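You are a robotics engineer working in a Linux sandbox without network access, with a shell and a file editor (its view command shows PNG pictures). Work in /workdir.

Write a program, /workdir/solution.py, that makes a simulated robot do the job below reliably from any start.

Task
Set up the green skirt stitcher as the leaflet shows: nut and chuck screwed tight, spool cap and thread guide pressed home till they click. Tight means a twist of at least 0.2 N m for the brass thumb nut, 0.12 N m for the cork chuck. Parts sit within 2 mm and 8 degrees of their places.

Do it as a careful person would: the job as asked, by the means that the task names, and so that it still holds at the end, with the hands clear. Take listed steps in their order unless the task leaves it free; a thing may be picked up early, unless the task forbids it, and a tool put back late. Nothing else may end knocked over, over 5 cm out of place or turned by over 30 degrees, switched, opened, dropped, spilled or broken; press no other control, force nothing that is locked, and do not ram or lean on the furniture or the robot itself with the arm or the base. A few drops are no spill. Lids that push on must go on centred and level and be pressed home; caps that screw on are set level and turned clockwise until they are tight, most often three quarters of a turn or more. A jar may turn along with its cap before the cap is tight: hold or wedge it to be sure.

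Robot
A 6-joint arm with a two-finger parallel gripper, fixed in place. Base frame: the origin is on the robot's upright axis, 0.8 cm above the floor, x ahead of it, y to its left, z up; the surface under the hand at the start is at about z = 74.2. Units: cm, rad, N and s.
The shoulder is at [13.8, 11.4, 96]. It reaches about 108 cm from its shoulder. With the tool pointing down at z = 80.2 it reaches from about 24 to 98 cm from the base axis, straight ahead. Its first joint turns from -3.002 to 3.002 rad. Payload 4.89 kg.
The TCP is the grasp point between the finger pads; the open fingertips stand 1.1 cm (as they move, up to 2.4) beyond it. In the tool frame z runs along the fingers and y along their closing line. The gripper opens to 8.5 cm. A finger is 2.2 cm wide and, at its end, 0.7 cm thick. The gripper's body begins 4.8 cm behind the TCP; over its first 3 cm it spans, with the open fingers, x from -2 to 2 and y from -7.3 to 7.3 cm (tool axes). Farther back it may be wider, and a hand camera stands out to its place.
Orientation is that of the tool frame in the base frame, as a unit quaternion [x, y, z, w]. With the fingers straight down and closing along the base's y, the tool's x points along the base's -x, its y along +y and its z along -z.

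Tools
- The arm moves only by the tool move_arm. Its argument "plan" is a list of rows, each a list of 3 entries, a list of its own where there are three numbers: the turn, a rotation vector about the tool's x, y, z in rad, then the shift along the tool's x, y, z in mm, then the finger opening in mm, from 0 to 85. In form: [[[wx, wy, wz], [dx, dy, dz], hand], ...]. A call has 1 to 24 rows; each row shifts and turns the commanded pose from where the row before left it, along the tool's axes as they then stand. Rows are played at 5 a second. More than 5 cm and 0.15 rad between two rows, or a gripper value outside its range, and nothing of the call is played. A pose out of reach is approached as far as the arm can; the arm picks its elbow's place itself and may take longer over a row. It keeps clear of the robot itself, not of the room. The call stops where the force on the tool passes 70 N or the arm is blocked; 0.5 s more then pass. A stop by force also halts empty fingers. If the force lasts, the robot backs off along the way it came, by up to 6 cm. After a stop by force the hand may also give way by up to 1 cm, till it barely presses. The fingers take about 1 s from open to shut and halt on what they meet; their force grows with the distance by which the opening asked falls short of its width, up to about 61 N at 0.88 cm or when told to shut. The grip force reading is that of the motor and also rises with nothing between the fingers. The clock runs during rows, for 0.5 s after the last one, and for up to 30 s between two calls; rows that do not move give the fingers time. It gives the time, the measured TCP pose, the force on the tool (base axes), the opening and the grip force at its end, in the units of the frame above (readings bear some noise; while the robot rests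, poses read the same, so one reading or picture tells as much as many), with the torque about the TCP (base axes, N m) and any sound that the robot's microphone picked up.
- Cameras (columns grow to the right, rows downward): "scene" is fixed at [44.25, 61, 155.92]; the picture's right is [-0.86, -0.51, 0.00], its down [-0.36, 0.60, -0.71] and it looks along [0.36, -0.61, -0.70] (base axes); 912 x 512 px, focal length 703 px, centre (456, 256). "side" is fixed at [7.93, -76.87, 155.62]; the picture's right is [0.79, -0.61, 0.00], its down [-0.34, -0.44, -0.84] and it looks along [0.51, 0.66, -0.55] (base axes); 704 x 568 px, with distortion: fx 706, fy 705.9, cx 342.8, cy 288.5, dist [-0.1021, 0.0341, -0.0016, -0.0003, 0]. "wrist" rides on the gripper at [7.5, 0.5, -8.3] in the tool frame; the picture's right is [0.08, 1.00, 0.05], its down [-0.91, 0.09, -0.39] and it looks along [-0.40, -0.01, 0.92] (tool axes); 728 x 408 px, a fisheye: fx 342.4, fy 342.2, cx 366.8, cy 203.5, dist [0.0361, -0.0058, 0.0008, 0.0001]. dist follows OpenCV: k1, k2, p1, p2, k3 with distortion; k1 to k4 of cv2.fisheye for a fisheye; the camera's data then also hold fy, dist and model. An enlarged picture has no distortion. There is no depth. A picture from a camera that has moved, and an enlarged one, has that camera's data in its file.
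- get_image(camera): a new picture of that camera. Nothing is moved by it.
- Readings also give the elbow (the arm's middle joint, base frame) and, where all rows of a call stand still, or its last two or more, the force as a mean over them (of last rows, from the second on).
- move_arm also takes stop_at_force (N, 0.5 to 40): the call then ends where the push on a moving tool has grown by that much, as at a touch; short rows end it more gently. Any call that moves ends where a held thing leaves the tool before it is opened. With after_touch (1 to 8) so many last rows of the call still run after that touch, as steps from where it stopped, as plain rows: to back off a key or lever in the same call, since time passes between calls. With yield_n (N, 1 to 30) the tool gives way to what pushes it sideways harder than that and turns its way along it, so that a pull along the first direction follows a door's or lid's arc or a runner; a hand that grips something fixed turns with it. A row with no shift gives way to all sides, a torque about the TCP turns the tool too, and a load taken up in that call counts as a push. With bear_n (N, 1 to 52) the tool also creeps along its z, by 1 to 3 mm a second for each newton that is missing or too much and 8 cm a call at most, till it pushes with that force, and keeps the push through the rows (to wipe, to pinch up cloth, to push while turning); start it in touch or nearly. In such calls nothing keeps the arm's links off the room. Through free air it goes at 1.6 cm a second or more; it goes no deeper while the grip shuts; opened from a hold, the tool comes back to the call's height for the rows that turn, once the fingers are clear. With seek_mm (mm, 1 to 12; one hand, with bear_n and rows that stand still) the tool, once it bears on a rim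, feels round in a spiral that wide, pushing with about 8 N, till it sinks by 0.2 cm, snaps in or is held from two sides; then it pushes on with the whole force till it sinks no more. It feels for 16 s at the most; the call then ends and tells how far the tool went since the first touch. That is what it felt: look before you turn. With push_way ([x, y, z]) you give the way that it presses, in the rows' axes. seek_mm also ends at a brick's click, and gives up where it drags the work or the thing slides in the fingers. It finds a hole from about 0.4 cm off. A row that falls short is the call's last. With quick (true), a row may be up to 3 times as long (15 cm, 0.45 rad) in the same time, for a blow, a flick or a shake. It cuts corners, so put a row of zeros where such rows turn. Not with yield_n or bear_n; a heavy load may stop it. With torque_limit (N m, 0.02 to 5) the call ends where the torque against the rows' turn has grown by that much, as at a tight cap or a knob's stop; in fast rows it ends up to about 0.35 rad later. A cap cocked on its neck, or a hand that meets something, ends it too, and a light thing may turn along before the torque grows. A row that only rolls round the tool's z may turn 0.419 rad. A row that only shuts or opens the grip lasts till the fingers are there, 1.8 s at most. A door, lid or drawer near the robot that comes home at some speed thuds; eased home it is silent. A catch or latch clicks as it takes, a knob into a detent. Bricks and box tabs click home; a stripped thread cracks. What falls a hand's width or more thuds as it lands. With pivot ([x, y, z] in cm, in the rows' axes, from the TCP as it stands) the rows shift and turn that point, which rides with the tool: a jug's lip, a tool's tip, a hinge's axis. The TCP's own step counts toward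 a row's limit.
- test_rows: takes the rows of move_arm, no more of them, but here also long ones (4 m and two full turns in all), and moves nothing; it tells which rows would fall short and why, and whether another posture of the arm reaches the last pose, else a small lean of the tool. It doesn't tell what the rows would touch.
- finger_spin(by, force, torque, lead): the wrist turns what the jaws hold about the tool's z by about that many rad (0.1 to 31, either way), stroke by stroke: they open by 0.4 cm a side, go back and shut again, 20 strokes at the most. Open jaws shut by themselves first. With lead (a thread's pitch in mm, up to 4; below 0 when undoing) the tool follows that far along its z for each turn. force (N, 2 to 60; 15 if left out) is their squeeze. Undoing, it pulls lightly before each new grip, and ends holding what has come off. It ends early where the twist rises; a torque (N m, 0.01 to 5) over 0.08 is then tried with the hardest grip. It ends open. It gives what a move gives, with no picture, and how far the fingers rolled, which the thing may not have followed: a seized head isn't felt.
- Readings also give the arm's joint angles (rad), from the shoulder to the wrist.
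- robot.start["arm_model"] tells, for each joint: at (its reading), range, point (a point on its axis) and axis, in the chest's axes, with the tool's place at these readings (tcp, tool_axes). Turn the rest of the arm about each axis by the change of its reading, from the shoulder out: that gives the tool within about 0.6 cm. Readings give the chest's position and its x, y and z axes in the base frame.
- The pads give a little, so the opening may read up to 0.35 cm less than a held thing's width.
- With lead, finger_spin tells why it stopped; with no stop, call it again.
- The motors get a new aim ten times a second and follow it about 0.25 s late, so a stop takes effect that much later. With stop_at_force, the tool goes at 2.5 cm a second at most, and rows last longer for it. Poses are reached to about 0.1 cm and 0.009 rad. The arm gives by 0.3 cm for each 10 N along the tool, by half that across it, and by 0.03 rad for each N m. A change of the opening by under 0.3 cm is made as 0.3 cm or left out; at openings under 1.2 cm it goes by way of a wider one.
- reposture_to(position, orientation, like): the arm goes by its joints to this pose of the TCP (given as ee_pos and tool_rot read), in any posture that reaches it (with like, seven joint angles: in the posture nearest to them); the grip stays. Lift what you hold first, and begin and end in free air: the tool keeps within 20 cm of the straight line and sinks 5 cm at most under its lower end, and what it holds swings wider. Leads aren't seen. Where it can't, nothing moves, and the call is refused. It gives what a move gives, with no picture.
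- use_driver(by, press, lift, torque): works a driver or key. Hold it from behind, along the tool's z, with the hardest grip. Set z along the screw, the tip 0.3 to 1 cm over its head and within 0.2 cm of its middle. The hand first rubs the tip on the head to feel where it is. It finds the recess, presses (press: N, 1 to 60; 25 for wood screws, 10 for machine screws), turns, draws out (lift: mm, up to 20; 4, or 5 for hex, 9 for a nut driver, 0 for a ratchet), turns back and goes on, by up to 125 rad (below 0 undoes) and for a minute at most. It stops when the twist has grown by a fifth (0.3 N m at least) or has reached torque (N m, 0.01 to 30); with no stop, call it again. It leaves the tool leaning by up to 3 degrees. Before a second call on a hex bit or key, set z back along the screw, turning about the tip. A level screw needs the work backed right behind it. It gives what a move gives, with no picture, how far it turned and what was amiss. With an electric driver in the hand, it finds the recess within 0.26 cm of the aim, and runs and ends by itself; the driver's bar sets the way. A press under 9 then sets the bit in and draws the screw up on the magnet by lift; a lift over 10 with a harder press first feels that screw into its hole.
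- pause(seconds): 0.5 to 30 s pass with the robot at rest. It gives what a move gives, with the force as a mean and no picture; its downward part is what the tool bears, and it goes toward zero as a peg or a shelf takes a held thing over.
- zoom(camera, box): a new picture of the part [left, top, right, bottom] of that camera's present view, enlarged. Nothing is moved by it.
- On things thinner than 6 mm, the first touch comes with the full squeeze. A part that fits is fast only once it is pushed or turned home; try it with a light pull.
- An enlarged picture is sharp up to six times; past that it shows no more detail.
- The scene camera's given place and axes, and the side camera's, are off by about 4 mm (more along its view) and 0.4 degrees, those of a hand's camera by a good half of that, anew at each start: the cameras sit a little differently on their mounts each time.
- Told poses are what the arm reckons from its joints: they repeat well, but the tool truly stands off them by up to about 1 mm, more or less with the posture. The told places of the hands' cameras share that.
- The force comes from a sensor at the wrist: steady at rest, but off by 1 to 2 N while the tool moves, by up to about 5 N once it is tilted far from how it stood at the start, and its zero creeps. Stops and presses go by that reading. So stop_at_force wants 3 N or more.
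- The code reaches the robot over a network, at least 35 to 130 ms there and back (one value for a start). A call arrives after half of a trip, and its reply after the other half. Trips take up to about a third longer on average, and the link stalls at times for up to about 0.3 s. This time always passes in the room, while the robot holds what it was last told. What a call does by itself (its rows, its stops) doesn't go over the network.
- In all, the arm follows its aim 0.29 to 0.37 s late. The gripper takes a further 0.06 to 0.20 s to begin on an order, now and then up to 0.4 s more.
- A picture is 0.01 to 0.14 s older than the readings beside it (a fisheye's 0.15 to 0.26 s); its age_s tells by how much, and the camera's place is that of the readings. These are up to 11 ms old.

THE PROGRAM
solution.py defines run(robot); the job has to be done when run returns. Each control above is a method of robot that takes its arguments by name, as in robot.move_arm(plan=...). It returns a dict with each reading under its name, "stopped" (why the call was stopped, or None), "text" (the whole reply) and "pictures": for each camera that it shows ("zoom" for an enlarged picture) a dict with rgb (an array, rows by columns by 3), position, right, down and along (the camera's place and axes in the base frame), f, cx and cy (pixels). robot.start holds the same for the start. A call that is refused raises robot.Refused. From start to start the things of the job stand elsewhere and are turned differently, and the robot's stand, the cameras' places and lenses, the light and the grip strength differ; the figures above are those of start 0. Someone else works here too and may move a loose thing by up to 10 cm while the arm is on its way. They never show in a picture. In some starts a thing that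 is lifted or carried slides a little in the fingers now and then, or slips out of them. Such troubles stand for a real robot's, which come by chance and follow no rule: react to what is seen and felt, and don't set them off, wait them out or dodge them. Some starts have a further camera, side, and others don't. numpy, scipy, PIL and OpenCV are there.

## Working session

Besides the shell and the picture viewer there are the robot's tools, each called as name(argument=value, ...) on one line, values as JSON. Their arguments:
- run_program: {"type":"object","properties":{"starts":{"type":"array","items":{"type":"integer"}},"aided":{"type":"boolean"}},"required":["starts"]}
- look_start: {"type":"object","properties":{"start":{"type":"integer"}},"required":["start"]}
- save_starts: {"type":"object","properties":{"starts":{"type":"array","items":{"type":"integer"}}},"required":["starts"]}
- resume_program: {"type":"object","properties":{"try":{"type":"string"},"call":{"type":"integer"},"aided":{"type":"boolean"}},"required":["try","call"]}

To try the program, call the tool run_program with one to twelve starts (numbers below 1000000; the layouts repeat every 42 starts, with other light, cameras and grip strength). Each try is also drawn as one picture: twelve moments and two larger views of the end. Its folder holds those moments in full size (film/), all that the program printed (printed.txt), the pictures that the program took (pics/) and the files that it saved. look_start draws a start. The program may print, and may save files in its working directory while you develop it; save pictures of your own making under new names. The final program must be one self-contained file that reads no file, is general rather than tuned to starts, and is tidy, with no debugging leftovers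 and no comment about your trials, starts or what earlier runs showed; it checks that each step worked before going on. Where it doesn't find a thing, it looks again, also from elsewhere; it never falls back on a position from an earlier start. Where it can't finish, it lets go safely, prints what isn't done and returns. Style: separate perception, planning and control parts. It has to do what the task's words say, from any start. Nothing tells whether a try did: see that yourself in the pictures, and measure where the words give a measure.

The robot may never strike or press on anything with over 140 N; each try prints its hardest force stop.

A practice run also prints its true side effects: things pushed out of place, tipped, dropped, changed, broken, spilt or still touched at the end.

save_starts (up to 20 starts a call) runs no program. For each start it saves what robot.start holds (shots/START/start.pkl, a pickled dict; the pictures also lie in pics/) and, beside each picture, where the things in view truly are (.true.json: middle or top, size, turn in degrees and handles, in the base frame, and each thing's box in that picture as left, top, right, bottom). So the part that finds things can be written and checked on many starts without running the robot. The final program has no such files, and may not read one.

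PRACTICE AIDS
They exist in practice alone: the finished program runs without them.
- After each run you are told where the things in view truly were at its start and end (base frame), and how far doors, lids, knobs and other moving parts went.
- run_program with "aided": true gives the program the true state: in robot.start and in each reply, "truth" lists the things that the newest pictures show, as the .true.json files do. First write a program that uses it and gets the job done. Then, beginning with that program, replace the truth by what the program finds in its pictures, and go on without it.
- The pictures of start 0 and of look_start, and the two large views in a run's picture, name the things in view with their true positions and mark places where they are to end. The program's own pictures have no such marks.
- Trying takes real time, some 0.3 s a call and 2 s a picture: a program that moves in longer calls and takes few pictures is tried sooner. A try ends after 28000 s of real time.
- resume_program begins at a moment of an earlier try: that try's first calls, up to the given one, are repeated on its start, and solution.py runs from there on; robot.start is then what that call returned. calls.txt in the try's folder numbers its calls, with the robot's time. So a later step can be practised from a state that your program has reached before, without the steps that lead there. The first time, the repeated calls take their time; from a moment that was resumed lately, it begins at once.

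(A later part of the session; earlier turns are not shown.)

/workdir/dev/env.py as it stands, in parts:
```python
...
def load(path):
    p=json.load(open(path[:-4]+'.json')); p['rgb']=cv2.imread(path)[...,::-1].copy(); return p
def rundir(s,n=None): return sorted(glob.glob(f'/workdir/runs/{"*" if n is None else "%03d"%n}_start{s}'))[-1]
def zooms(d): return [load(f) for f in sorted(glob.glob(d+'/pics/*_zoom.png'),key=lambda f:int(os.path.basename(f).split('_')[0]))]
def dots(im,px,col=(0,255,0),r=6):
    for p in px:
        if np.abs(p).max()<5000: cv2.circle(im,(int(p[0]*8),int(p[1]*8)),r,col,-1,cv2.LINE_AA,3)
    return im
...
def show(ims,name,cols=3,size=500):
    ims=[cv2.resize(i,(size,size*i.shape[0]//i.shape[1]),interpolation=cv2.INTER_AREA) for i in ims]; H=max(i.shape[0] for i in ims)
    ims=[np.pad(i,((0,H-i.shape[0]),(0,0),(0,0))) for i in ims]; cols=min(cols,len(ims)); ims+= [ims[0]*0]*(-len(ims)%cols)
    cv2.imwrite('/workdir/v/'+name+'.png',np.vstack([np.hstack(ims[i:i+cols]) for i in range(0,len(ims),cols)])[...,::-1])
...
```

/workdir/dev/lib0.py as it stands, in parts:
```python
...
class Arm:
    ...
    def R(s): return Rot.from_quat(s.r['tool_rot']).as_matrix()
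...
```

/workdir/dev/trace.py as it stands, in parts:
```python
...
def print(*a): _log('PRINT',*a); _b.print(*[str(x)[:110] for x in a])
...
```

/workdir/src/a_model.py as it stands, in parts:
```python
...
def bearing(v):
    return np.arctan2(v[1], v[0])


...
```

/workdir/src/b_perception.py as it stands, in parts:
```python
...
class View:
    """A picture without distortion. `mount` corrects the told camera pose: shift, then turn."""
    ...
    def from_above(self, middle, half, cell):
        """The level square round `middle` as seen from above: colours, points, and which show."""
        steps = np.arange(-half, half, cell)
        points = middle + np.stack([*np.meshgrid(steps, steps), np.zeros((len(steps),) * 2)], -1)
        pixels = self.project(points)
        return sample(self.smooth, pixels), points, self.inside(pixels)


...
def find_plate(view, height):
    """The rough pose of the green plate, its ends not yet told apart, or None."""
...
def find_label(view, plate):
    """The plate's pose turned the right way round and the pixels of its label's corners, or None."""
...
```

```bash
cd /workdir && for s in 6 7; do echo "=== $s"; awk '/> screw_tight brass/{f=1} f' runs/017_start$s/log.txt | awk '/> twist/{f=1} f' | head -48 | cut -c1-230 | sed -E 's/\[[0-9. ,-]+\] F/F/' | awk '{printf "%s | ", $0; if (NR%1==0) print ""}' | sed -E 's/ +/ /g; s/\. move 1 t [0-9.]+//' ; done; cat src/b_perception.py | sed -n 1,230p
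```

```text
=== 6
1047 > twist 2.47 0.37 | 
1047 > close_on 2.47 | 
1051 . move 2 t 963.3 F [0.5, -0.9, -1.1] Tz 0.03 w 2.43 22.4 j6 -0.337 | 
1053  F [0.6, -0.5, -1.0] Tz 0.22 w 2.48 22.5 j6 -0.305 | 
1056  F [0.5, -0.7, -0.2] Tz 0.21 w 2.48 23.2 j6 -0.264 | 
1058  F [-0.2, 0.4, -0.8] Tz 0.19 w 2.48 23.2 j6 -0.223 | 
1060  F [-0.8, -0.5, -0.2] Tz 0.18 w 2.51 23.8 j6 -0.182 | 
1062  F [0.6, -0.3, -0.4] Tz 0.15 w 2.51 23.6 j6 -0.141 | 
1064  F [0.9, -0.1, -0.1] Tz 0.13 w 2.51 23.6 j6 -0.099 | 
1067  F [0.4, 0.3, 0.6] Tz 0.1 w 2.48 23.1 j6 -0.056 | 
1069  F [0.8, -0.4, -0.1] Tz 0.07 w 2.48 23.1 j6 -0.023 | 
1072  F [0.5, -0.3, -0.2] Tz 0.05 w 2.48 22.1 j6 0.021 | 
1074  F [0.1, 0.3, -0.4] Tz 0.01 w 2.43 22.4 j6 0.065 | 
1076  F [-0.7, 0.0, -0.7] Tz 0.07 w 2.43 21.8 j6 0.099 | 
1079  F [-0.6, -0.6, 0.5] Tz 0.17 w 2.43 21.9 j6 0.141 | 
1081  F [-0.3, -0.1, 0.2] Tz 0.22 w 2.43 21.3 j6 0.173 | 
1083  F [-0.2, 0.1, -0.4] Tz 0.27 w 2.48 22.4 j6 0.213 | 
1086  F [0.0, -0.2, 0.1] Tz 0.2 w 2.48 22.9 j6 0.255 | 
1088  F [1.2, -1.4, -0.6] Tz 0.19 w 2.48 23.3 j6 0.297 | 
1091  F [0.6, -1.3, -0.1] Tz 0.18 w 2.51 23.4 j6 0.337 | 
1093  F [-0.1, 0.8, -0.9] Tz 0.15 w 2.51 23.9 j6 0.379 | 
1095  F [-0.1, -0.4, 0.1] Tz 0.13 w 2.51 23.4 j6 0.419 | 
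1097  F [0.0, -0.9, -0.1] Tz 0.1 w 2.51 23.6 j6 0.463 | 
1099  F [0.7, -0.8, -1.0] Tz 0.08 w 2.48 23.6 j6 0.501 | 
1101  F [0.0, -0.2, -0.5] Tz 0.05 w 2.48 22.9 j6 0.543 | 
1103  F [-0.5, -0.5, 0.2] Tz -0.01 w 2.48 22.4 j6 0.581 | 
1105  F [0.0, -0.2, -0.7] Tz 0.05 w 2.43 21.8 j6 0.623 | 
1107  F [-0.4, -0.3, -0.5] Tz 0.13 w 2.43 21.9 j6 0.656 | 
1107 < twist False | 
1108 . move 2 t 988.9 F [-0.4, -0.5, 0.0] Tz 0.01 w 3.56 0.1 j6 0.665 | 
1109 . move 2 t 990.0 F [0.0, 0.3, -0.7] Tz 0.0 w 3.56 0.1 j6 0.665 | 
1109 < screw_tight False | 
1109 > screw_tight brass thumb nut | 
1110 . move 8 t 992.5 F [-0.1, -0.2, -0.3] Tz 0.01 w 3.56 0.0 j6 -0.33 | 
1110 > lower 3.06 | 
1112 . move 14 {'stop_at_force': 6.0} t 996.0 F [-0.5, -0.7, 0.0] Tz 0.03 w 3.56 0.0 j6 -0.328 | 
1112 < lower 0.00 | 
1112 > spin 0.26 | 
1134 . fing 0 {'by': 25, 'lead': 1.0, 'torque': 0.26} t 1009.4 F [0.3, -0.4, -0.4] Tz 0.02 w 3.75 0.0 j6 -0.321 0.0 the twist at the wrist rose to the torque asked for | 
1134 < spin True | 
1135  F [-0.2, -0.1, 0.1] Tz 0.02 w 3.75 0.0 j6 -0.332 | 
1135 > twist 2.47 0.37 | 
1135 > close_on 2.47 | 
1138 . move 2 t 1012.1 F [-0.3, 0.3, 0.1] Tz 0.05 w 2.43 21.8 j6 -0.332 | 
1140  F [-0.6, -0.1, -0.1] Tz 0.27 w 2.48 22.1 j6 -0.305 | 
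1143  F [-0.1, -0.5, -0.4] Tz 0.23 w 2.48 22.7 j6 -0.264 | 
1145  F [-0.1, -0.2, -0.2] Tz 0.22 w 2.48 22.7 j6 -0.223 | 
1147  F [0.0, 0.1, 0.1] Tz 0.19 w 2.51 23.4 j6 -0.18 | 
=== 7
1045 > twist 2.59 0.37 | 
1045 > close_on 2.59 | 
1047 . move 2 t 962.5 F [-0.3, -0.5, -0.5] Tz 0.05 w 2.59 32.0 j6 -0.157 | 
1050  F [-0.4, -0.9, -0.4] Tz 0.29 w 2.59 32.0 j6 -0.126 | 
1052  F [-0.5, 0.0, -0.4] Tz 0.22 w 2.63 32.6 j6 -0.084 | 
1054  F [-0.3, -0.7, -0.3] Tz 0.18 w 2.63 32.3 j6 -0.045 | 
1056  F [0.1, -0.4, -0.2] Tz 0.17 w 2.63 32.2 j6 -0.007 | 
1059  F [-0.3, -1.4, 0.3] Tz 0.1 w 2.59 29.3 j6 0.042 | 
1061  F [-0.6, -1.0, -0.2] Tz 0.08 w 2.59 27.6 j6 0.077 | 
1063  F [-0.5, -0.6, -0.6] Tz 0.06 w 2.59 26.8 j6 0.122 | 
1065  F [-0.2, -0.5, -0.4] Tz 0.0 w 2.56 27.2 j6 0.162 | 
1067  F [-0.1, -0.5, -0.3] Tz 0.05 w 2.56 26.4 j6 0.197 | 
1069  F [-0.1, -0.4, -0.4] Tz 0.15 w 2.52 26.3 j6 0.237 | 
1072  F [0.0, -0.8, -1.1] Tz 0.25 w 2.56 26.6 j6 0.276 | 
1074  F [-0.2, -0.6, -0.2] Tz 0.26 w 2.56 26.3 j6 0.314 | 
1077  F [0.0, -0.7, -0.3] Tz 0.3 w 2.56 26.0 j6 0.351 | 
1079  F [-0.3, -1.0, -0.3] Tz 0.26 w 2.59 27.2 j6 0.398 | 
1081  F [-0.8, -1.0, -0.6] Tz 0.23 w 2.59 28.0 j6 0.436 | 
1084  F [-0.7, -1.2, -0.1] Tz 0.22 w 2.59 28.6 j6 0.473 | 
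1086  F [-0.8, -0.8, -0.5] Tz 0.17 w 2.63 29.1 j6 0.515 | 
1088  F [-0.7, -1.2, 0.0] Tz 0.17 w 2.63 28.4 j6 0.557 | 
1090  F [-0.5, -0.6, 0.2] Tz 0.14 w 2.63 29.1 j6 0.597 | 
1092  F [-1.1, -0.6, -0.2] Tz 0.1 w 2.59 28.7 j6 0.639 | 
1095  F [-0.7, -0.7, -0.5] Tz 0.1 w 2.59 27.6 j6 0.681 | 
1097  F [-0.8, -0.6, -0.4] Tz 0.05 w 2.59 27.1 j6 0.723 | 
1099  F [-0.5, -1.0, -0.6] Tz -0.01 w 2.56 27.1 j6 0.763 | 
1101  F [-0.7, -1.1, -0.5] Tz 0.07 w 2.56 26.8 j6 0.798 | 
1103  F [-0.6, -0.5, -0.3] Tz 0.18 w 2.56 25.7 j6 0.838 | 
1103 < twist False | 
1105 . move 2 t 986.9 F [-0.6, -0.5, -0.2] Tz -0.03 w 3.67 0.1 j6 0.846 | 
1106 . move 2 t 988.0 F [-0.9, -0.5, -0.4] Tz -0.04 w 3.67 0.1 j6 0.846 | 
1106 < screw_tight False | 
1106 > screw_tight brass thumb nut | 
1107 . move 10 t 990.8 F [-0.2, -0.5, -0.4] Tz -0.04 w 3.67 0.1 j6 -0.161 | 
1107 > lower 3.01 | 
1109 . move 14 {'stop_at_force': 6.0} t 994.2 F [-0.1, -0.7, -0.2] Tz -0.01 w 3.67 0.0 j6 -0.157 | 
1109 < lower 0.00 | 
1109 > spin 0.26 | 
1133 . fing 0 {'by': 25, 'lead': 1.0, 'torque': 0.26} t 1007.1 F [-0.6, -0.4, -0.1] Tz -0.02 w 3.85 0.0 j6 -0.094 0.017 the twist at the wrist rose to the torque asked for | 
1133 < spin True | 
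1133  F [-0.6, -0.2, -0.1] Tz -0.02 w 3.85 0.0 j6 -0.157 | 
1133 > twist 2.59 0.37 | 
1133 > close_on 2.59 | 
1138 . move 2 t 1010.1 F [-1.4, -0.2, 0.2] Tz -0.04 w 2.56 28.5 j6 -0.155 | 
1140  F [-0.9, -0.1, -0.1] Tz 0.08 w 2.56 27.1 j6 -0.122 | 
1142  F [-0.3, -0.7, -0.3] Tz 0.17 w 2.52 27.4 j6 -0.082 | 
1145  F [-0.3, -0.6, -0.3] Tz 0.26 w 2.56 27.8 j6 -0.047 | 
1147  F [-0.6, -0.6, -0.4] Tz 0.35 w 2.56 27.6 j6 -0.01 | 


# ======================================================================================
# Perception
# ======================================================================================

class View:
    """A picture without distortion. `mount` corrects the told camera pose: shift, then turn."""

    def __init__(self, picture, mount=np.zeros(6)):
        self.rgb = picture["rgb"]
        axes = np.column_stack([picture[name] for name in ("right", "down", "along")])
        self.told = Pose(np.array(picture["position"], float), Rotation.from_matrix(axes).as_matrix())
        self.camera = nudged(self.told, mount)
        self.focal = float(picture["f"])
        self.centre = np.array([picture["cx"], picture["cy"]], float) - 0.5
        self.smooth = cv2.GaussianBlur(self.rgb.astype(np.float32), (0, 0), 0.9)
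        self.tone = np.log(self.smooth + 25.0)

    def project(self, points, mount=None):
        local = (self.camera if mount is None else nudged(self.told, mount)).inward(points)
        return local[..., :2] / np.maximum(local[..., 2:], 1e-3) * self.focal + self.centre

    def on_plane(self, pixels, height):
        """Where the rays through these pixels meet a level plane."""
        flat = (np.asarray(pixels, float) - self.centre) / self.focal
        rays = np.concatenate([flat, np.ones_like(flat[..., :1])], -1) @ self.camera.R.T
        return self.camera.p + rays * (height - self.camera.p[2]) / np.minimum(rays[..., 2:], -1e-3)

    def inside(self, pixels, margin=3):
        return np.all((pixels >= margin) & (pixels < np.array(self.rgb.shape[1::-1]) - margin), -1)

    def from_above(self, middle, half, cell):
        """The level square round `middle` as seen from above: colours, points, and which show."""
        steps = np.arange(-half, half, cell)
        points = middle + np.stack([*np.meshgrid(steps, steps), np.zeros((len(steps),) * 2)], -1)
        pixels = self.project(points)
        return sample(self.smooth, pixels), points, self.inside(pixels)


def nudged(pose, change):
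    """The pose shifted by change[:3] and turned by change[3:6], both in its own axes."""
    return pose @ Pose(np.asarray(change[:3]), turn(change[3:6]))


def sample(image, pixels):
    pixels = np.asarray(pixels, np.float32)
    return cv2.remap(image, pixels[..., 0], pixels[..., 1], cv2.INTER_LINEAR, borderMode=cv2.BORDER_REPLICATE)


def blobs(mask, least):
    """The connected regions of a mask that have at least so many cells, largest first."""
    count, labels, stats, _ = cv2.connectedComponentsWithStats(mask.astype(np.uint8))
    order = sorted(range(1, count), key=lambda i: -stats[i, cv2.CC_STAT_AREA])
    return [labels == i for i in order if stats[i, cv2.CC_STAT_AREA] >= least]


def rectangle(points):
    """The smallest level rectangle round points: its pose (x along the length) and its sides."""
    (x, y), (length, width), degrees = cv2.minAreaRect(points[:, :2].astype(np.float32))
    if length < width:
        length, width, degrees = width, length, degrees + 90
    return Pose(np.array([x, y, points[0, 2]]), turn(UP * np.radians(degrees))), np.array([length, width])


def edges_near(view, pixels, normals, reach):
    """Offsets and strengths (0 to 1) of the picture's edges along each normal."""
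    steps = np.arange(-reach - 2, reach + 3)
    along = normals[:, ::-1] * [-1, 1]
    line = pixels[:, None] + steps[:, None] * normals[:, None]
    left, middle, right = (sample(view.tone, line + k * along[:, None]) for k in (-1.5, 0.0, 1.5))
    mean = (left + middle + right) / 3
    across = np.linalg.norm(mean[:, 2:] - mean[:, :-2], axis=-1) / 2
    aslant = np.linalg.norm(right - left, axis=-1)[:, 2:-2] / 3
    before, here, after = across[:, :-2], across[:, 1:-1], across[:, 2:]
    peak = (here > before) & (here >= after) & (aslant < 0.5 * here) & view.inside(pixels)[:, None]
    fine = 0.5 * (before - after) / np.minimum(before - 2 * here + after, -1e-9)
    return steps[2:-2] + np.where(peak, fine, 0.0), peak * here ** 2 / (here ** 2 + 0.025 ** 2)


def align(views, contour, draw, start, spread, reaches, prior=None):
    """Fits a model's edges to those of the pictures, from coarse to fine.

    contour(x, view) gives the model's visible points and tangents, draw(x, k, points) their
    pixels in view k. `spread` tells how far each parameter may stray from `prior`, `reaches`
    how many pixels away edges are sought. Gives the parameters and each view's share of matches.
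    """
    x, spread = np.array(start, float), np.array(spread, float)
    prior = x.copy() if prior is None else prior
    for reach in reaches:
        curves = [contour(x, view) for view in views]

        def drawn(values, ahead=0.0):
            return [draw(values, k, points + ahead * tangents) for k, (points, tangents) in enumerate(curves)]

        pixels = drawn(x)
        normals = [unit((b - a)[:, ::-1] * [-1, 1]) for a, b in zip(pixels, drawn(x, 0.01))]
        offsets, strengths = join([edges_near(*each, 2 * reach) for each in zip(views, pixels, normals)])
        flat, across, rows = np.concatenate(pixels), np.concatenate(normals), np.arange(len(offsets))
        slopes = np.column_stack([np.sum((np.concatenate(drawn(x + 1e-3 * spread * e)) - flat) * across, 1) / 1e-3
                                  for e in np.eye(len(x))])
        step = np.zeros(len(x))
        for width in np.geomspace(reach, reach / 2, 6):
            pull = strengths * np.exp(-0.5 * ((offsets - (slopes @ step)[:, None]) / width) ** 2)
            best = pull.argmax(1)
            weighted = slopes.T * pull[rows, best] / (3 * width) ** 2
            step = np.linalg.solve(weighted @ slopes + np.eye(len(x)),
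                                   weighted @ offsets[rows, best] - (x - prior) / spread)
        x = x + step * spread
    matches = np.split(pull[rows, best], np.cumsum([len(p) for p in pixels])[:-1])
    return x, np.array([m.mean() for m in matches])


# ---------------------------------------------------------------------------- the stitcher

def find_plate(view, height):
    """The rough pose of the green plate, its ends not yet told apart, or None."""
    middle = view.on_plane(np.array(view.rgb.shape[1::-1]) / 2, height)
    colours, points, seen = view.from_above(middle, 90.0, 0.25)
    red, green, blue = np.moveaxis(colours + 1, -1, 0)
    mask = seen & (green > 1.15 * red) & (green > 0.9 * blue) & (blue > 0.95 * red)
    mask = cv2.morphologyEx(mask.astype(np.uint8), cv2.MORPH_OPEN, np.ones((3, 3)))
    found = [rectangle(points[blob]) for blob in blobs(mask, 100 / 0.25 ** 2)]
    misfits = [np.abs(np.log(sides / (2 * PLATE_HALF))).sum() for _, sides in found]
    return found[int(np.argmin(misfits))][0] if found and min(misfits) < 0.7 else None


def find_label(view, plate):
    """The plate's pose turned the right way round and the pixels of its label's corners, or None."""
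    colours, points, seen = view.from_above(plate.p, 20.0, 0.05)
    on_plate = seen & np.all(np.abs(plate.inward(points)[..., :2]) < PLATE_HALF + [-2.5, 1.0], -1)
    light = 1.5 * colours[..., 0] - colours[..., 1]
    dark, bright = np.percentile(light[on_plate], [30, 98.5])
    for share in (0.5, 0.6, 0.4, 0.7, 0.3, 0.8):
        for blob in blobs(on_plate & (light > dark + share * (bright - dark)), 6 / 0.05 ** 2):
            label, sides = rectangle(points[blob])
            if np.abs(np.log(sides / np.ptp(LABEL, axis=0)[:2])).max() < 0.25:
                if label.inward(plate.p)[1] < 0:
                    label = Pose(label.p, turn(UP * np.pi) @ label.R)
                corners = label.outward(np.sign(LABEL - LABEL.mean(0)) * np.r_[sides / 2, 0])
                return Pose(label.outward(-LABEL.mean(0)), label.R), view.project(corners)
    return None


class Stitcher:
    """The plate's pose and scale together with the hand camera's mount, as the pictures give them."""
    POST_SHAPES = {name: Shape(outline) for name, (_, outline) in POSTS.items()}
    MOUNT_SPREAD = [0.25, 0.25, 0.5, 0.005, 0.005, 0.005]

    def __init__(self, values):
        self.values = np.array(values, float)
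        self.pose = Pose(self.values[:3], turn(UP * self.values[3]))
        self.scale, self.mount = self.values[4], self.values[5:]
        self.table = self.values[2] - PLATE_THICKNESS * self.scale

    def point(self, nominal):
        return self.pose.outward(np.asarray(nominal, float) * self.scale)

    def on_post(self, post, height):
        return self.point([*POSTS[post][0], height])

    def post_top(self, post):
        return self.on_post(post, self.POST_SHAPES[post].height)

    def seated(self, step):
        """The step's part as it sits when it is home."""
        shape = Shape(step.kind.outline, self.scale)
        return Part(step.kind, shape, Pose(self.on_post(step.post, step.seat) + UP * shape.height / 2, np.eye(3)))

    def gap(self, part, step):
        """How far a part is from its place."""
        return np.linalg.norm(part.foot - self.on_post(step.post, step.seat))

    def is_under(self, points, margin=0.0):
        return np.all(np.abs(self.pose.inward(points)[..., :2]) < PLATE_HALF * self.scale + margin, -1)

    def skin(self):
        along, across = np.meshgrid(*(np.linspace(-half, half, int(7 * half)) for half in PLATE_HALF))
        top = np.column_stack([along.ravel(), across.ravel(), np.zeros(along.size)])
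        posts = [shape.skin + [*POSTS[name][0], shape.height / 2] for name, shape in self.POST_SHAPES.items()]
        return self.point(np.concatenate([top, *posts]))

    def contour(self, view):
        eye = self.pose.inward(view.camera.p) / self.scale
        curves = [segment(a, b, 0.25) for a, b in zip(LABEL, np.roll(LABEL, -1, 0))]
        points, tangents = circle(BOLT_RADIUS, 0.0, 20)
        curves += [(points + BOLT * [sx, sy, 1], tangents) for sx in (-1, 1) for sy in (-1, 1)]
        for name, shape in self.POST_SHAPES.items():
            middle = np.r_[POSTS[name][0], shape.height / 2]
            points, tangents = shape.contour(eye - middle)
            curves.append((points + middle, tangents))
        return join(curves)

    @classmethod
    def from_labels(cls, views, corners, plate):
        start = np.r_[plate.p, bearing(plate.R[:, 0]), 1.0, np.zeros(6)]
        spread = np.r_[3.0, 3.0, 3.0, 0.3, 0.1, cls.MOUNT_SPREAD]

        def misfit(x):
            gaps = [view.project(cls(x).point(LABEL), x[5:]) - seen for view, seen in zip(views, corners)]
            return np.r_[np.ravel(gaps) / 2.0, (x - start) / spread]

        return cls(least_squares(misfit, start, x_scale=spread, loss="soft_l1").x)

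    def refined(self, views, reaches, touched=None):
        """Fitted to the edges in all views; `touched` is the plate's height as the fingers felt it."""
        start = self.values.copy()
        if touched is not None:
            start[5:8] += (touched - start[2]) * views[0].told.R[2]
            start[2] = touched
        spread = np.r_[1.0, 1.0, 1.0 if touched is None else 0.001, 0.1, 0.05, self.MOUNT_SPREAD]
        x, matches = align(views, lambda x, view: Stitcher(x).contour(view),
                           lambda x, k, points: views[k].project(Stitcher(x).point(points), x[5:]),
                           start, spread, reaches, np.r_[start[:5], np.zeros(6)])
        return Stitcher(x), matches

    def white(self, views):
        """The colour of the label's paper."""
        shares = np.random.default_rng(0).uniform(0.1, 0.9, (20, 20, 3))
        points = self.point(LABEL[0] + shares * (LABEL[2] - LABEL[0]))
        return np.percentile([sample(view.smooth, view.project(points)) for view in views], 75, axis=(0, 1, 2))


# ------------------------------------------------------------------------------- the parts

def match_of(part):
    return part.match


def fitted(part, views, shift, tilt, reaches):
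```

```bash
cd /workdir && ls runs/017_start10/pics && python -c "
import cv2,glob,numpy as np
fs=sorted(glob.glob('runs/017_start10/pics/*zoom*.png'))
ims=[cv2.imread(f) for f in fs]
print([i.shape for i in ims])
ims=[cv2.resize(i,(600,int(600*i.shape[0]/i.shape[1]))) for i in ims]
h=max(i.shape[0] for i in ims)
ims=[np.pad(i,((0,h-i.shape[0]),(0,0),(0,0))) for i in ims]
cv2.imwrite('v/a.png',np.hstack(ims))
"
```

```text
000_scene.json
000_scene.png
000_side.json
000_side.png
000_wrist.json
000_wrist.png
004_zoom.json
004_zoom.png
008_zoom.json
008_zoom.png
013_zoom.json
013_zoom.png
[(728, 728, 3), (728, 728, 3), (728, 728, 3)]
```

View /workdir/v/a.png

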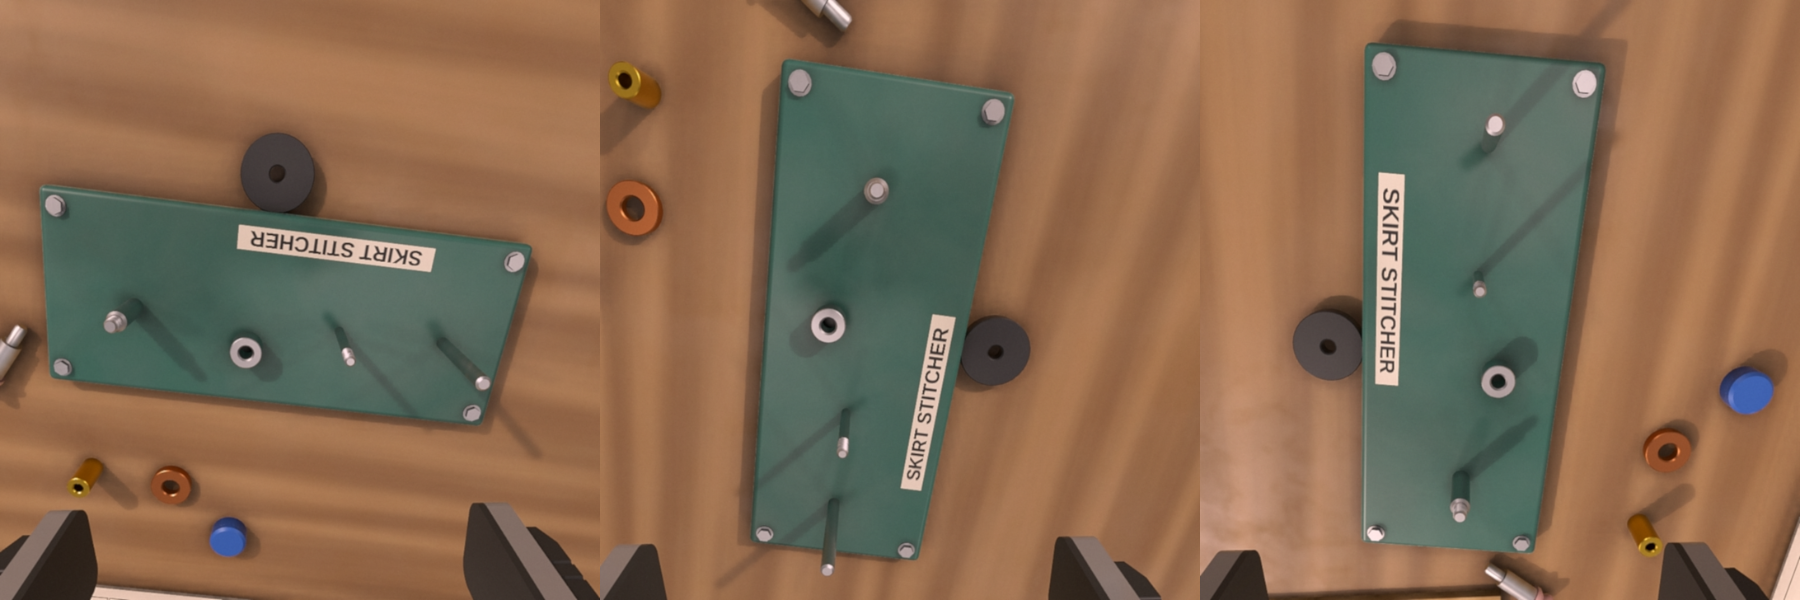

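```bash
cd /workdir && sed -n 228,470p src/b_perception.py; cat dev/env.py
```

```text
def fitted(part, views, shift, tilt, reaches):
    """The part fitted to the pictures' edges; it may stray by about `shift` (base axes) and `tilt`."""
    def posed(x):
        return Pose(part.pose.p + x[:3], part.pose.R @ turn([x[3], x[4], 0.0]))

    x, matches = align(views, lambda x, view: part.shape.contour(posed(x).inward(view.camera.p)),
                       lambda x, k, points: views[k].project(posed(x).outward(points)),
                       np.zeros(5), np.r_[np.ones(3) * shift, tilt, tilt], reaches)
    return replace(part, pose=posed(x), match=matches.mean())


def levelled(part):
    """The part set level if it nearly is."""
    return part.pointed(UP * np.sign(part.pose.axis[2])) if span(part.pose.axis) < 0.1 else part


def seen_again(part, views, view):
    """The part fitted to one more view, or None if it doesn't show there."""
    part = fitted(part, [*views, view, view], 0.3, 0.05, (14, 8, 4, 2, 2))
    return part if fitted(part, [view], 0.05, 0.02, (3, 2)).match > 0.3 else None


def seen_in_hand(held, tool, view):
    """A held part as it shows now; it may have slid down or swung between the pads."""
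    def merit(part):
        return part.match - 0.4 * span(part.pose.p - held.pose.p) - 0.6 * angle_between(part.pose.axis, held.pose.axis)

    kept = fitted(held, [view], 0.06, 0.015, (18, 12, 6, 3, 2))
    pads = Pose(tool.p + tool.axis, tool.R)
    slips = [(pads @ Pose(np.zeros(3), turn([0.0, swung, 0.0]))).shifted(-UP * sunk) @ pads.inverse()
             for sunk in (0.0, 0.3, 0.6, 0.9) for swung in (0.0, -0.15, 0.15, -0.3, 0.3)]
    moved = max((fitted(held.moved(slip), [view], 0.15, 0.08, (14, 8, 4, 2, 2)) for slip in slips), key=merit)
    return moved if merit(moved) > merit(kept) + 0.08 else kept


def edge_field(view):
    """Edge strength and direction as a complex number per pixel, with the direction's angle doubled."""
    dx, dy = (cv2.Sobel(view.tone, cv2.CV_32F, *order) / 8 for order in ((1, 0), (0, 1)))
    doubled = (dx * dx - dy * dy).sum(-1) + 2j * (dx * dy).sum(-1)
    return doubled / (np.abs(doubled) + 0.025 ** 2)


def thinned(points, cell):
    """The indices of one point for each cube of this size."""
    return np.unique(np.floor(points / cell), axis=0, return_index=True)[1]


def axes_tilted(tilt, step):
    """Unit vectors all round at this tilt from upright, about `step` apart."""
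    return circle(np.sin(tilt), np.cos(tilt), int(2 * np.pi * np.sin(tilt) / step) + 1)[0]


class Scan:
    """Three views of one place from close together, and the edges in space that they agree on."""
    WINDOW = np.stack(np.meshgrid(*[np.arange(-4, 5, 2)] * 2), -1).reshape(-1, 2)
    CEILING = 0.6
    ANY_TILT = (0.0, 0.35, 0.75, 1.33, 1.53, 1.73, 2.42, 2.8, np.pi)

    def __init__(self, views, stitcher, white):
        self.views, self.stitcher = views, stitcher
        self.hsv = cv2.cvtColor(views[0].smooth / white.astype(np.float32), cv2.COLOR_RGB2HSV)
        self.hsv[..., 0] = (self.hsv[..., 0] + 90) % 360 - 90
        self.field = edge_field(views[0])
        self.points = self.triangulate()

    def triangulate(self):
        """Sweeps a level plane up from the table and keeps the edges that match at one height only."""
        main, table = self.views[0], self.stitcher.table
        eye, height = main.camera.p, main.camera.p[2] - table
        edges = np.argwhere(cv2.Canny(np.uint8(100 * (main.tone - 3.2)), 16, 30, L2gradient=True))[:, ::-1]
        if len(edges) == 0:
            return np.zeros((0, 3))
        pixels = edges[thinned(edges, 4)][:20000]
        windows = np.float32(pixels[:, None] + self.WINDOW)
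        details = [cv2.GaussianBlur(v.tone, (0, 0), 0.8) - cv2.GaussianBlur(v.tone, (0, 0), 2.5) for v in self.views]
        own = unit(sample(details[0], windows).reshape(len(pixels), -1))
        step = 0.8 * height / (main.focal * np.linalg.norm(self.views[1].camera.p - eye))
        depths = height / np.arange(1 - 3 * step, 1 / (1 - self.CEILING), step)
        square = main.on_plane(main.centre, table) - eye + circle(5.0, 0.0, 4)[0]

        def likeness(depth, view, detail):
            corners = [np.float32(v.project(eye + square * depth / height)) for v in (main, view)]
            there = cv2.perspectiveTransform(windows, cv2.getPerspectiveTransform(*corners))
            other = sample(detail, there).reshape(len(pixels), -1)
            return np.einsum("ij,ij->i", other, own) / np.sqrt(np.einsum("ij,ij->i", other, other) + 1e-3)

        scores = np.array([np.min([likeness(depth, *pair) for pair in zip(self.views[1:], details[1:])], 0)
                           for depth in depths])
        best, score = scores.argmax(0), scores.max(0)
        rival = np.where(np.abs(np.arange(len(depths))[:, None] - best) > 5, scores, -1).max(0)
        points = eye + (main.on_plane(pixels, table) - eye) * depths[best, None] / height
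        points = points[(score > 0.85) & (1 - rival > 3 * (1 - score))]
        return points[cKDTree(points).query_ball_point(points, 0.02 * height, return_length=True) >= 5]

    def find(self, kind, tilts):
        """The loose parts of this kind that lie at about these tilts."""
        shape, found = Shape(kind.outline, self.stitcher.scale), []
        tilts = [tilt for tilt in tilts if tilt < 1.7 or not kind.reversible]
        for seed in self.seeds(kind, shape):
            found += self.confirm(self.guesses(Part(kind, shape, Pose(seed, np.eye(3))), tilts), (7, 4, 2, 2))
        return found

    def confirm(self, guesses, reaches):
        """The guess that fits the views best, in a list that is empty if none is plausible."""
        fits = [fitted(guess, self.views, 0.6, 0.12, reaches) for guess in guesses]
        return sorted(filter(self.is_plausible, fits), key=match_of)[-1:]

    def find_again(self, guess, margin):
        """The best part of the guess's kind in these views, if it matches with this margin."""
        found = self.confirm([guess], (12, 7, 4, 2, 2)) + self.find(guess.kind, self.ANY_TILT)
        found = [levelled(part) for part in found if part.match > guess.kind.least_match + margin]
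        return max(found, key=lambda part: part.match - 0.01 * span(part.pose.p - guess.pose.p), default=None)

    def mask(self, colour):
        return cv2.inRange(self.hsv, *np.float32(colour)) / np.float32(255)

    def seeds(self, kind, shape):
        """Places near the table where edges of the kind's colour gather."""
        low = self.points[self.points[:, 2] < self.stitcher.table + 2 * shape.extent + 2]
        if len(low) == 0:
            return
        mask = cv2.dilate(cv2.erode(self.mask(kind.colour), np.ones((3, 3))), np.ones((11, 11)))
        left = low[sample(mask, self.views[0].project(low)[None])[0] > 0.5]
        while len(left):
            crowd = cKDTree(left).query_ball_point(left, 2.0, return_length=True)
            if crowd.max() < 5:
                return
            distances = span(left - left[crowd.argmax()])
            yield left[distances < 2.0].mean(0)
            left = left[distances > 2.5]

    def tinted_pixels(self, part):
        """Where the part's coloured surface shows in the first view."""
        view, skin = self.views[0], part.shape.skin[::3]
        height = (skin[:, 2] + part.shape.height / 2) / self.stitcher.scale
        skin = skin[(height < part.kind.plain[0]) | (height > part.kind.plain[1])]
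        return view.project(part.pose.outward(skin[part.shape.shows(skin, part.pose.inward(view.camera.p))]))

    def guesses(self, seed, tilts):
        """Slides the part's outline and colour round a seed at each tilt; gives the few best placings."""
        view, shape = self.views[0], seed.shape
        centre, per_cm = view.project(seed.pose.p), view.focal / view.camera.inward(seed.pose.p)[2]
        cell = (0.055 + 0.015 * shape.extent) * per_cm
        reach, half = (int(cm * per_cm / cell) for cm in (shape.extent + 1.0, 1.15 * shape.extent + 0.1))
        steps = np.arange(-reach - half, reach + half + 1) * cell
        grid = centre + np.stack(np.meshgrid(steps, steps), -1)
        layers = (self.field.real, self.field.imag, self.mask(seed.kind.colour))
        window = cv2.GaussianBlur(np.dstack([sample(layer, grid) for layer in layers]), (0, 0), 0.8)

        def cells(pixels):
            return tuple(np.clip(np.round((pixels - centre) / cell), -half, half).astype(int).T[::-1] + half)

        def slid(axis):
            height = self.stitcher.table + 0.7 + shape.drop(axis)
            part = replace(seed, pose=Pose(view.on_plane(centre, height), swing(UP, axis)))
            points, tangents = shape.contour(part.pose.inward(view.camera.p), 0.2)
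            pixels, tinted = view.project(part.pose.outward(points)), self.tinted_pixels(part)
            doubled = -(unit(view.project(part.pose.outward(points + 0.01 * tangents)) - pixels) @ [1, 1j]) ** 2
            template = np.zeros((2 * half + 1, 2 * half + 1, 3), np.float32)
            np.add.at(template[..., :2], cells(pixels), np.column_stack([doubled.real, doubled.imag]) / len(pixels))
            np.add.at(template[..., 2], cells(tinted), 0.3 / len(tinted))
            _, score, _, at = cv2.minMaxLoc(cv2.matchTemplate(window, template, cv2.TM_CCORR))
            middle = view.on_plane(centre + (np.array(at) - reach) * cell, height)
            return score, replace(part, pose=Pose(middle, part.pose.R))

        best = [max(map(slid, axes_tilted(tilt, max(0.45 / shape.extent, 0.15))), key=first) for tilt in tilts]
        return [part for score, part in sorted(best, key=first)[-4:] if score > 0.8 * seed.kind.least_match]

    def is_plausible(self, part):
        """Whether the part has its edges and its colour, and rests on the table, a board or the plate."""
        stitcher = self.stitcher
        colour = sample(self.mask(part.kind.colour), self.tinted_pixels(part)[None]).mean()
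        on_post = any(span(part.pose.p - stitcher.post_top(post)) < 0.9 for post in POSTS)
        highest, least_match = 2.2 if stitcher.is_under(part.pose.p) else 1.25, part.kind.least_match
        if part.kind is DISC:
            highest, least_match = (2.5, least_match) if self.has_steel_peg(part) else (highest, 0.56)
        return (part.match > least_match and colour > 0.25 and not on_post
                and -0.5 < part.lowest - stitcher.table < highest)

    def has_steel_peg(self, disc):
        """Tension discs wait on steel pegs; the washer that looks like them is on a wooden one."""
        tip = disc.pose.outward(circle(0.1, 0.4, 8)[0])
        return sample(self.hsv[..., 1], self.views[0].project(tip)[None]).mean() < 0.22


def found_on_post(stitcher, step, views):
    """The step's part, if it shows anywhere between its seat and the post's top."""
    home = stitcher.seated(step)
    heights = np.arange(home.lowest, stitcher.post_top(step.post)[2], 0.5)
    fits = [fitted(home.resting_on(height), views, [0.02, 0.02, 0.3], 0.01, (8, 4, 2, 2)) for height in heights]
    fits = [part for part in fits if part.lowest > home.lowest - 0.22 and span(part.foot - home.foot) < 0.25]
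    return max((part for part in fits if part.match > 0.36), key=match_of, default=None)


class World:
    """What is known of the table: the stitcher, the parts, and the edges of everything else."""

    def __init__(self, stitcher):
        self.stitcher = stitcher
        self.loose, self.mounted = [], []
        self.clutter = np.zeros((0, 3))

    def note_edges(self, points):
        points = np.concatenate([self.clutter, points[~self.stitcher.is_under(points, 0.3)]])
        self.clutter = points[thinned(points, 0.25)]
        for part in self.loose + self.mounted:
            self.explain(part)

    def note_part(self, part):
        """Adds a loose part, unless a better match takes up its place."""
        rivals = [other for other in self.loose
                  if span(other.pose.p - part.pose.p) < 0.8 * max(other.shape.radius, part.shape.radius)]
        if all(part.match >= other.match for other in rivals):
            self.loose = [other for other in self.loose if other not in rivals] + [part]
            self.explain(part)

    def expect(self, part):
        """Notes a part as the first of its kind to be looked for."""
        part = replace(part, match=1.0)
        self.loose = [other for other in self.loose if np.linalg.norm(other.pose.p - part.pose.p) > 1.0] + [part]
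        self.explain(part)
        return part

    def explain(self, part):
        """Takes the part's own edges out of the clutter."""
        self.clutter = self.clutter[cKDTree(part.skin).query(self.clutter, distance_upper_bound=1.0)[0] > 0.6]

    def forget(self, part):
        self.loose = [other for other in self.loose if other is not part]

    def best(self, kind):
        return max((part for part in self.loose if part.kind is kind), key=match_of, default=None)

    def obstacles(self):
        return np.concatenate([self.clutter, self.stitcher.skin(), *(part.skin for part in self.loose + self.mounted)])
import glob, json, pickle, sys, os
import numpy as np
np.set_printoptions(suppress=True,linewidth=200)
for f in sorted(glob.glob('/workdir/src/[a-e]_*.py')): exec(compile(open(f).read(),f,'exec'))
from lib0 import montage
def load(path):
    p=json.load(open(path[:-4]+'.json')); p['rgb']=cv2.imread(path)[...,::-1].copy(); return p
def rundir(s,n=None): return sorted(glob.glob(f'/workdir/runs/{"*" if n is None else "%03d"%n}_start{s}'))[-1]
def zooms(d): return [load(f) for f in sorted(glob.glob(d+'/pics/*_zoom.png'),key=lambda f:int(os.path.basename(f).split('_')[0]))]
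def dots(im,px,col=(0,255,0),r=6):
    for p in px:
        if np.abs(p).max()<5000: cv2.circle(im,(int(p[0]*8),int(p[1]*8)),r,col,-1,cv2.LINE_AA,3)
    return im
def dataset(s,n=14):
    d=rundir(s,n); L=pickle.load(open(d+'/log.pkl','rb')); st=Stitcher(L['values']); z=[View(p,st.mount) for p in zooms(d)]
    return L,st,z[:9],[z[9+3*i:12+3*i] for i in range(8)],[z[33+3*i:36+3*i] for i in range(len(L['order']))]
def cloudmap(st,P,k=9,top=12):
    Q=st.pose.inward(P); Q[:,2]=P[:,2]-st.table; Q=Q[np.argsort(Q[:,2])]
    im=np.full((76*k,130*k,3),255,np.uint8); c=cv2.applyColorMap((np.sqrt(np.clip(Q[:,2]/top,0,1))*255).astype(np.uint8)[:,None],cv2.COLORMAP_TURBO)[:,0,::-1]
    for q,cc in zip(Q,c): cv2.circle(im,(int((q[0]+65)*k),int((40-q[1])*k)),1,tuple(int(x) for x in cc),-1)
    return im
KN={k.name:k for k in KINDS}
class Run:
    def __init__(self,n,s):
        self.d=rundir(s,n); self.files=sorted(glob.glob(self.d+'/pics/*_zoom.png'),key=lambda f:int(os.path.basename(f).split('_')[0]))
        L=pickle.load(open(sorted(glob.glob(self.d+'/world*.pkl'))[0],'rb')); self.st=Stitcher(L['values']); self.white=L['white']; self.kin=Kinematics(L['start']); self.cam=Pose(*L['camera'])
    def view(self,i): return View(load(self.files[i]),self.st.mount)
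    def tool(self,i): return self.view(i).told@self.cam.inverse()
    def scan(self,i): return Scan([self.view(i+k) for k in range(3)],self.st,self.white)
    def world(self,k):
        L=pickle.load(open(self.d+'/world%02d.pkl'%k,'rb')); W=World(self.st); W.clutter=L['clutter']
        W.loose=[Part(KN[n],Shape(KN[n].outline,self.st.scale),Pose(p,R),m) for n,p,R,m in L['loose']]; W.mounted=[self.st.seated(x) for x in STEPS[:k]]
        return W
    def part(self,kind,p,axis=UP): return Part(kind,Shape(kind.outline,self.st.scale),Pose(np.array(p,float),swing(UP,unit(axis))))
def overlay(v,parts=(),r=6):
    im=v.rgb.copy()
    for p in parts: dots(im,v.project(p.pose.outward(p.shape.contour(p.pose.inward(v.camera.p))[0])),r=r)
    return im
def show(ims,name,cols=3,size=500):
    ims=[cv2.resize(i,(size,size*i.shape[0]//i.shape[1]),interpolation=cv2.INTER_AREA) for i in ims]; H=max(i.shape[0] for i in ims)
    ims=[np.pad(i,((0,H-i.shape[0]),(0,0),(0,0))) for i in ims]; cols=min(cols,len(ims)); ims+= [ims[0]*0]*(-len(ims)%cols)
    cv2.imwrite('/workdir/v/'+name+'.png',np.vstack([np.hstack(ims[i:i+cols]) for i in range(0,len(ims),cols)])[...,::-1])
def matchmap(v,p,size=700,pad=1.25):
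    pts,tg=p.shape.contour(p.pose.inward(v.camera.p)); px=v.project(p.pose.outward(pts)); n=unit((v.project(p.pose.outward(pts+.01*tg))-px)[:,::-1]*[-1,1])
    o,s=edges_near(v,px,n,4); m=(s*np.exp(-.5*o**2)).max(1); c=(px.max(0)+px.min(0))/2; h=np.ptp(px,axis=0).max()/2*pad; k=size/2/h
    im=cv2.warpAffine(v.rgb,np.array([[k,0,size/2-k*c[0]],[0,k,size/2-k*c[1]]]),(size,size),flags=cv2.INTER_CUBIC)
    for q,mm in zip(px,m): dots(im,[(q-c)*k+size/2],(0,255,0) if mm>.5 else (0,0,255) if mm>.2 else (255,0,0),12)
    return im
```

```bash
cd /workdir/dev && cat > t12.py <<'E'
from env import *
d=rundir(10,17); V=[View(p) for p in zooms(d)]
pl=find_plate(View(load(d+'/pics/000_scene.png')),75.8); print(pl.p,bearing(pl.R[:,0]))
p2=find_plate(V[0],75.8); print(p2 and (p2.p,bearing(p2.R[:,0])))
pl=p2 or pl
ims=[]
for v in V:
    f=find_label(v,pl); print(f[0].p,bearing(f[0].R[:,0]),f[1].round(0).tolist())
    ims.append(dots(v.rgb.copy(),f[1],r=30))
    colours, points, seen = v.from_above(pl.p, 20.0, 0.05)
    ims.append(colours.astype(np.uint8))
show(ims,'a',6,300)
E
OMP_NUM_THREADS=1 python t12.py
```

```text
[74.14733124 33.95107269 75.8       ] 1.7147217746126442
(array([74.16672516, 33.32323456, 75.8       ]), np.float64(1.7126933946131422))
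[74.47774181 33.27292149 75.77      ] -1.4288992756214078 [[529.0, 301.0], [289.0, 271.0], [287.0, 302.0], [523.0, 330.0]]
[71.68276653 37.18792622 75.77      ] -1.4288992756214078 [[419.0, 648.0], [459.0, 471.0], [431.0, 467.0], [393.0, 645.0]]
[73.83625454 33.18842562 75.77      ] -1.4288993422004352 [[216.0, 209.0], [212.0, 466.0], [240.0, 468.0], [248.0, 211.0]]
```

```bash
cd /workdir && for s in 1 2 3; do grep -n "no longer" -B12 -A22 runs/017_start$s/log.txt | grep "locate (\|PRINT" | cut -c1-170; done; grep -h "= refined" runs/01[5-7]*/log.txt | awk 'NF<12' | cut -c1-80 | awk 'NR%2==1' | head -20
```

```text
213- 411   < locate (<seat [66.45 21.55 76.24] ax[ 0. -0.  1.] m0.70 ERR[-0.05 -0.05  0.04] tilt 0/0>, (View, View, View))
219: 419   PRINT spool seat: it is no longer in its place
230- 447   < locate (<seat [69.39 13.45 76.2 ] ax[-0. -0.  1.] m0.64 ERR[-0.01 -0.05  0.  ] tilt 0/0>, (View, View, View))
233- 629   < locate (<seat [73.92 51.75 75.13] ax[ 0. -0.  1.] m0.77 ERR[0.02 0.05 0.03] tilt 0/0>, (View, View, View))
239: 636   PRINT spool seat: it is no longer in its place
250- 654   < locate (<seat [78.52 57.7  75.14] ax[ 0. -0.  1.] m0.78 ERR[-0.08 -0.    0.04] tilt 0/0>, (View, View, View))
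410- 644   < locate (<guide [44.34 66.04 76.21] ax[-0.63 -0.78  0.07] m0.66 ERR[0.04 0.04 0.01] tilt 86/86>, (View, View, View))
416: 655   PRINT thread guide: it is no longer in its place
427- 674   < locate (<guide [49.8  71.09 76.39] ax[-0.99 -0.07  0.08] m0.76 ERR[-0.   -0.01  0.19] tilt 85/86>, (View, View, View))
  13  = refined  -> (Stitcher, [0.8  0.83 0.77])
  13  = refined  -> (Stitcher, [0.8  0.79 0.76])
  15  = refined  -> (Stitcher, [0.77 0.77 0.75])
  14  = refined  -> (Stitcher, [0.68 0.7  0.67])
  14  = refined  -> (Stitcher, [0.73 0.75 0.71])
  14  = refined  -> (Stitcher, [0.77 0.74 0.72])
  14  = refined  -> (Stitcher, [0.73 0.76 0.72])
  14  = refined  -> (Stitcher, [0.66 0.04 0.57])
  20  = refined  -> (Stitcher, [0.76 0.78 0.76])
  22  = refined  -> (Stitcher, [0.72 0.75 0.72])
  44  = refined  -> (Stitcher, [0.8  0.82 0.78])
  19  = refined  -> (Stitcher, [0.74 0.76 0.71])
  20  = refined  -> (Stitcher, [0.76 0.77 0.74])
  18  = refined  -> (Stitcher, [0.7  0.71 0.71])
```

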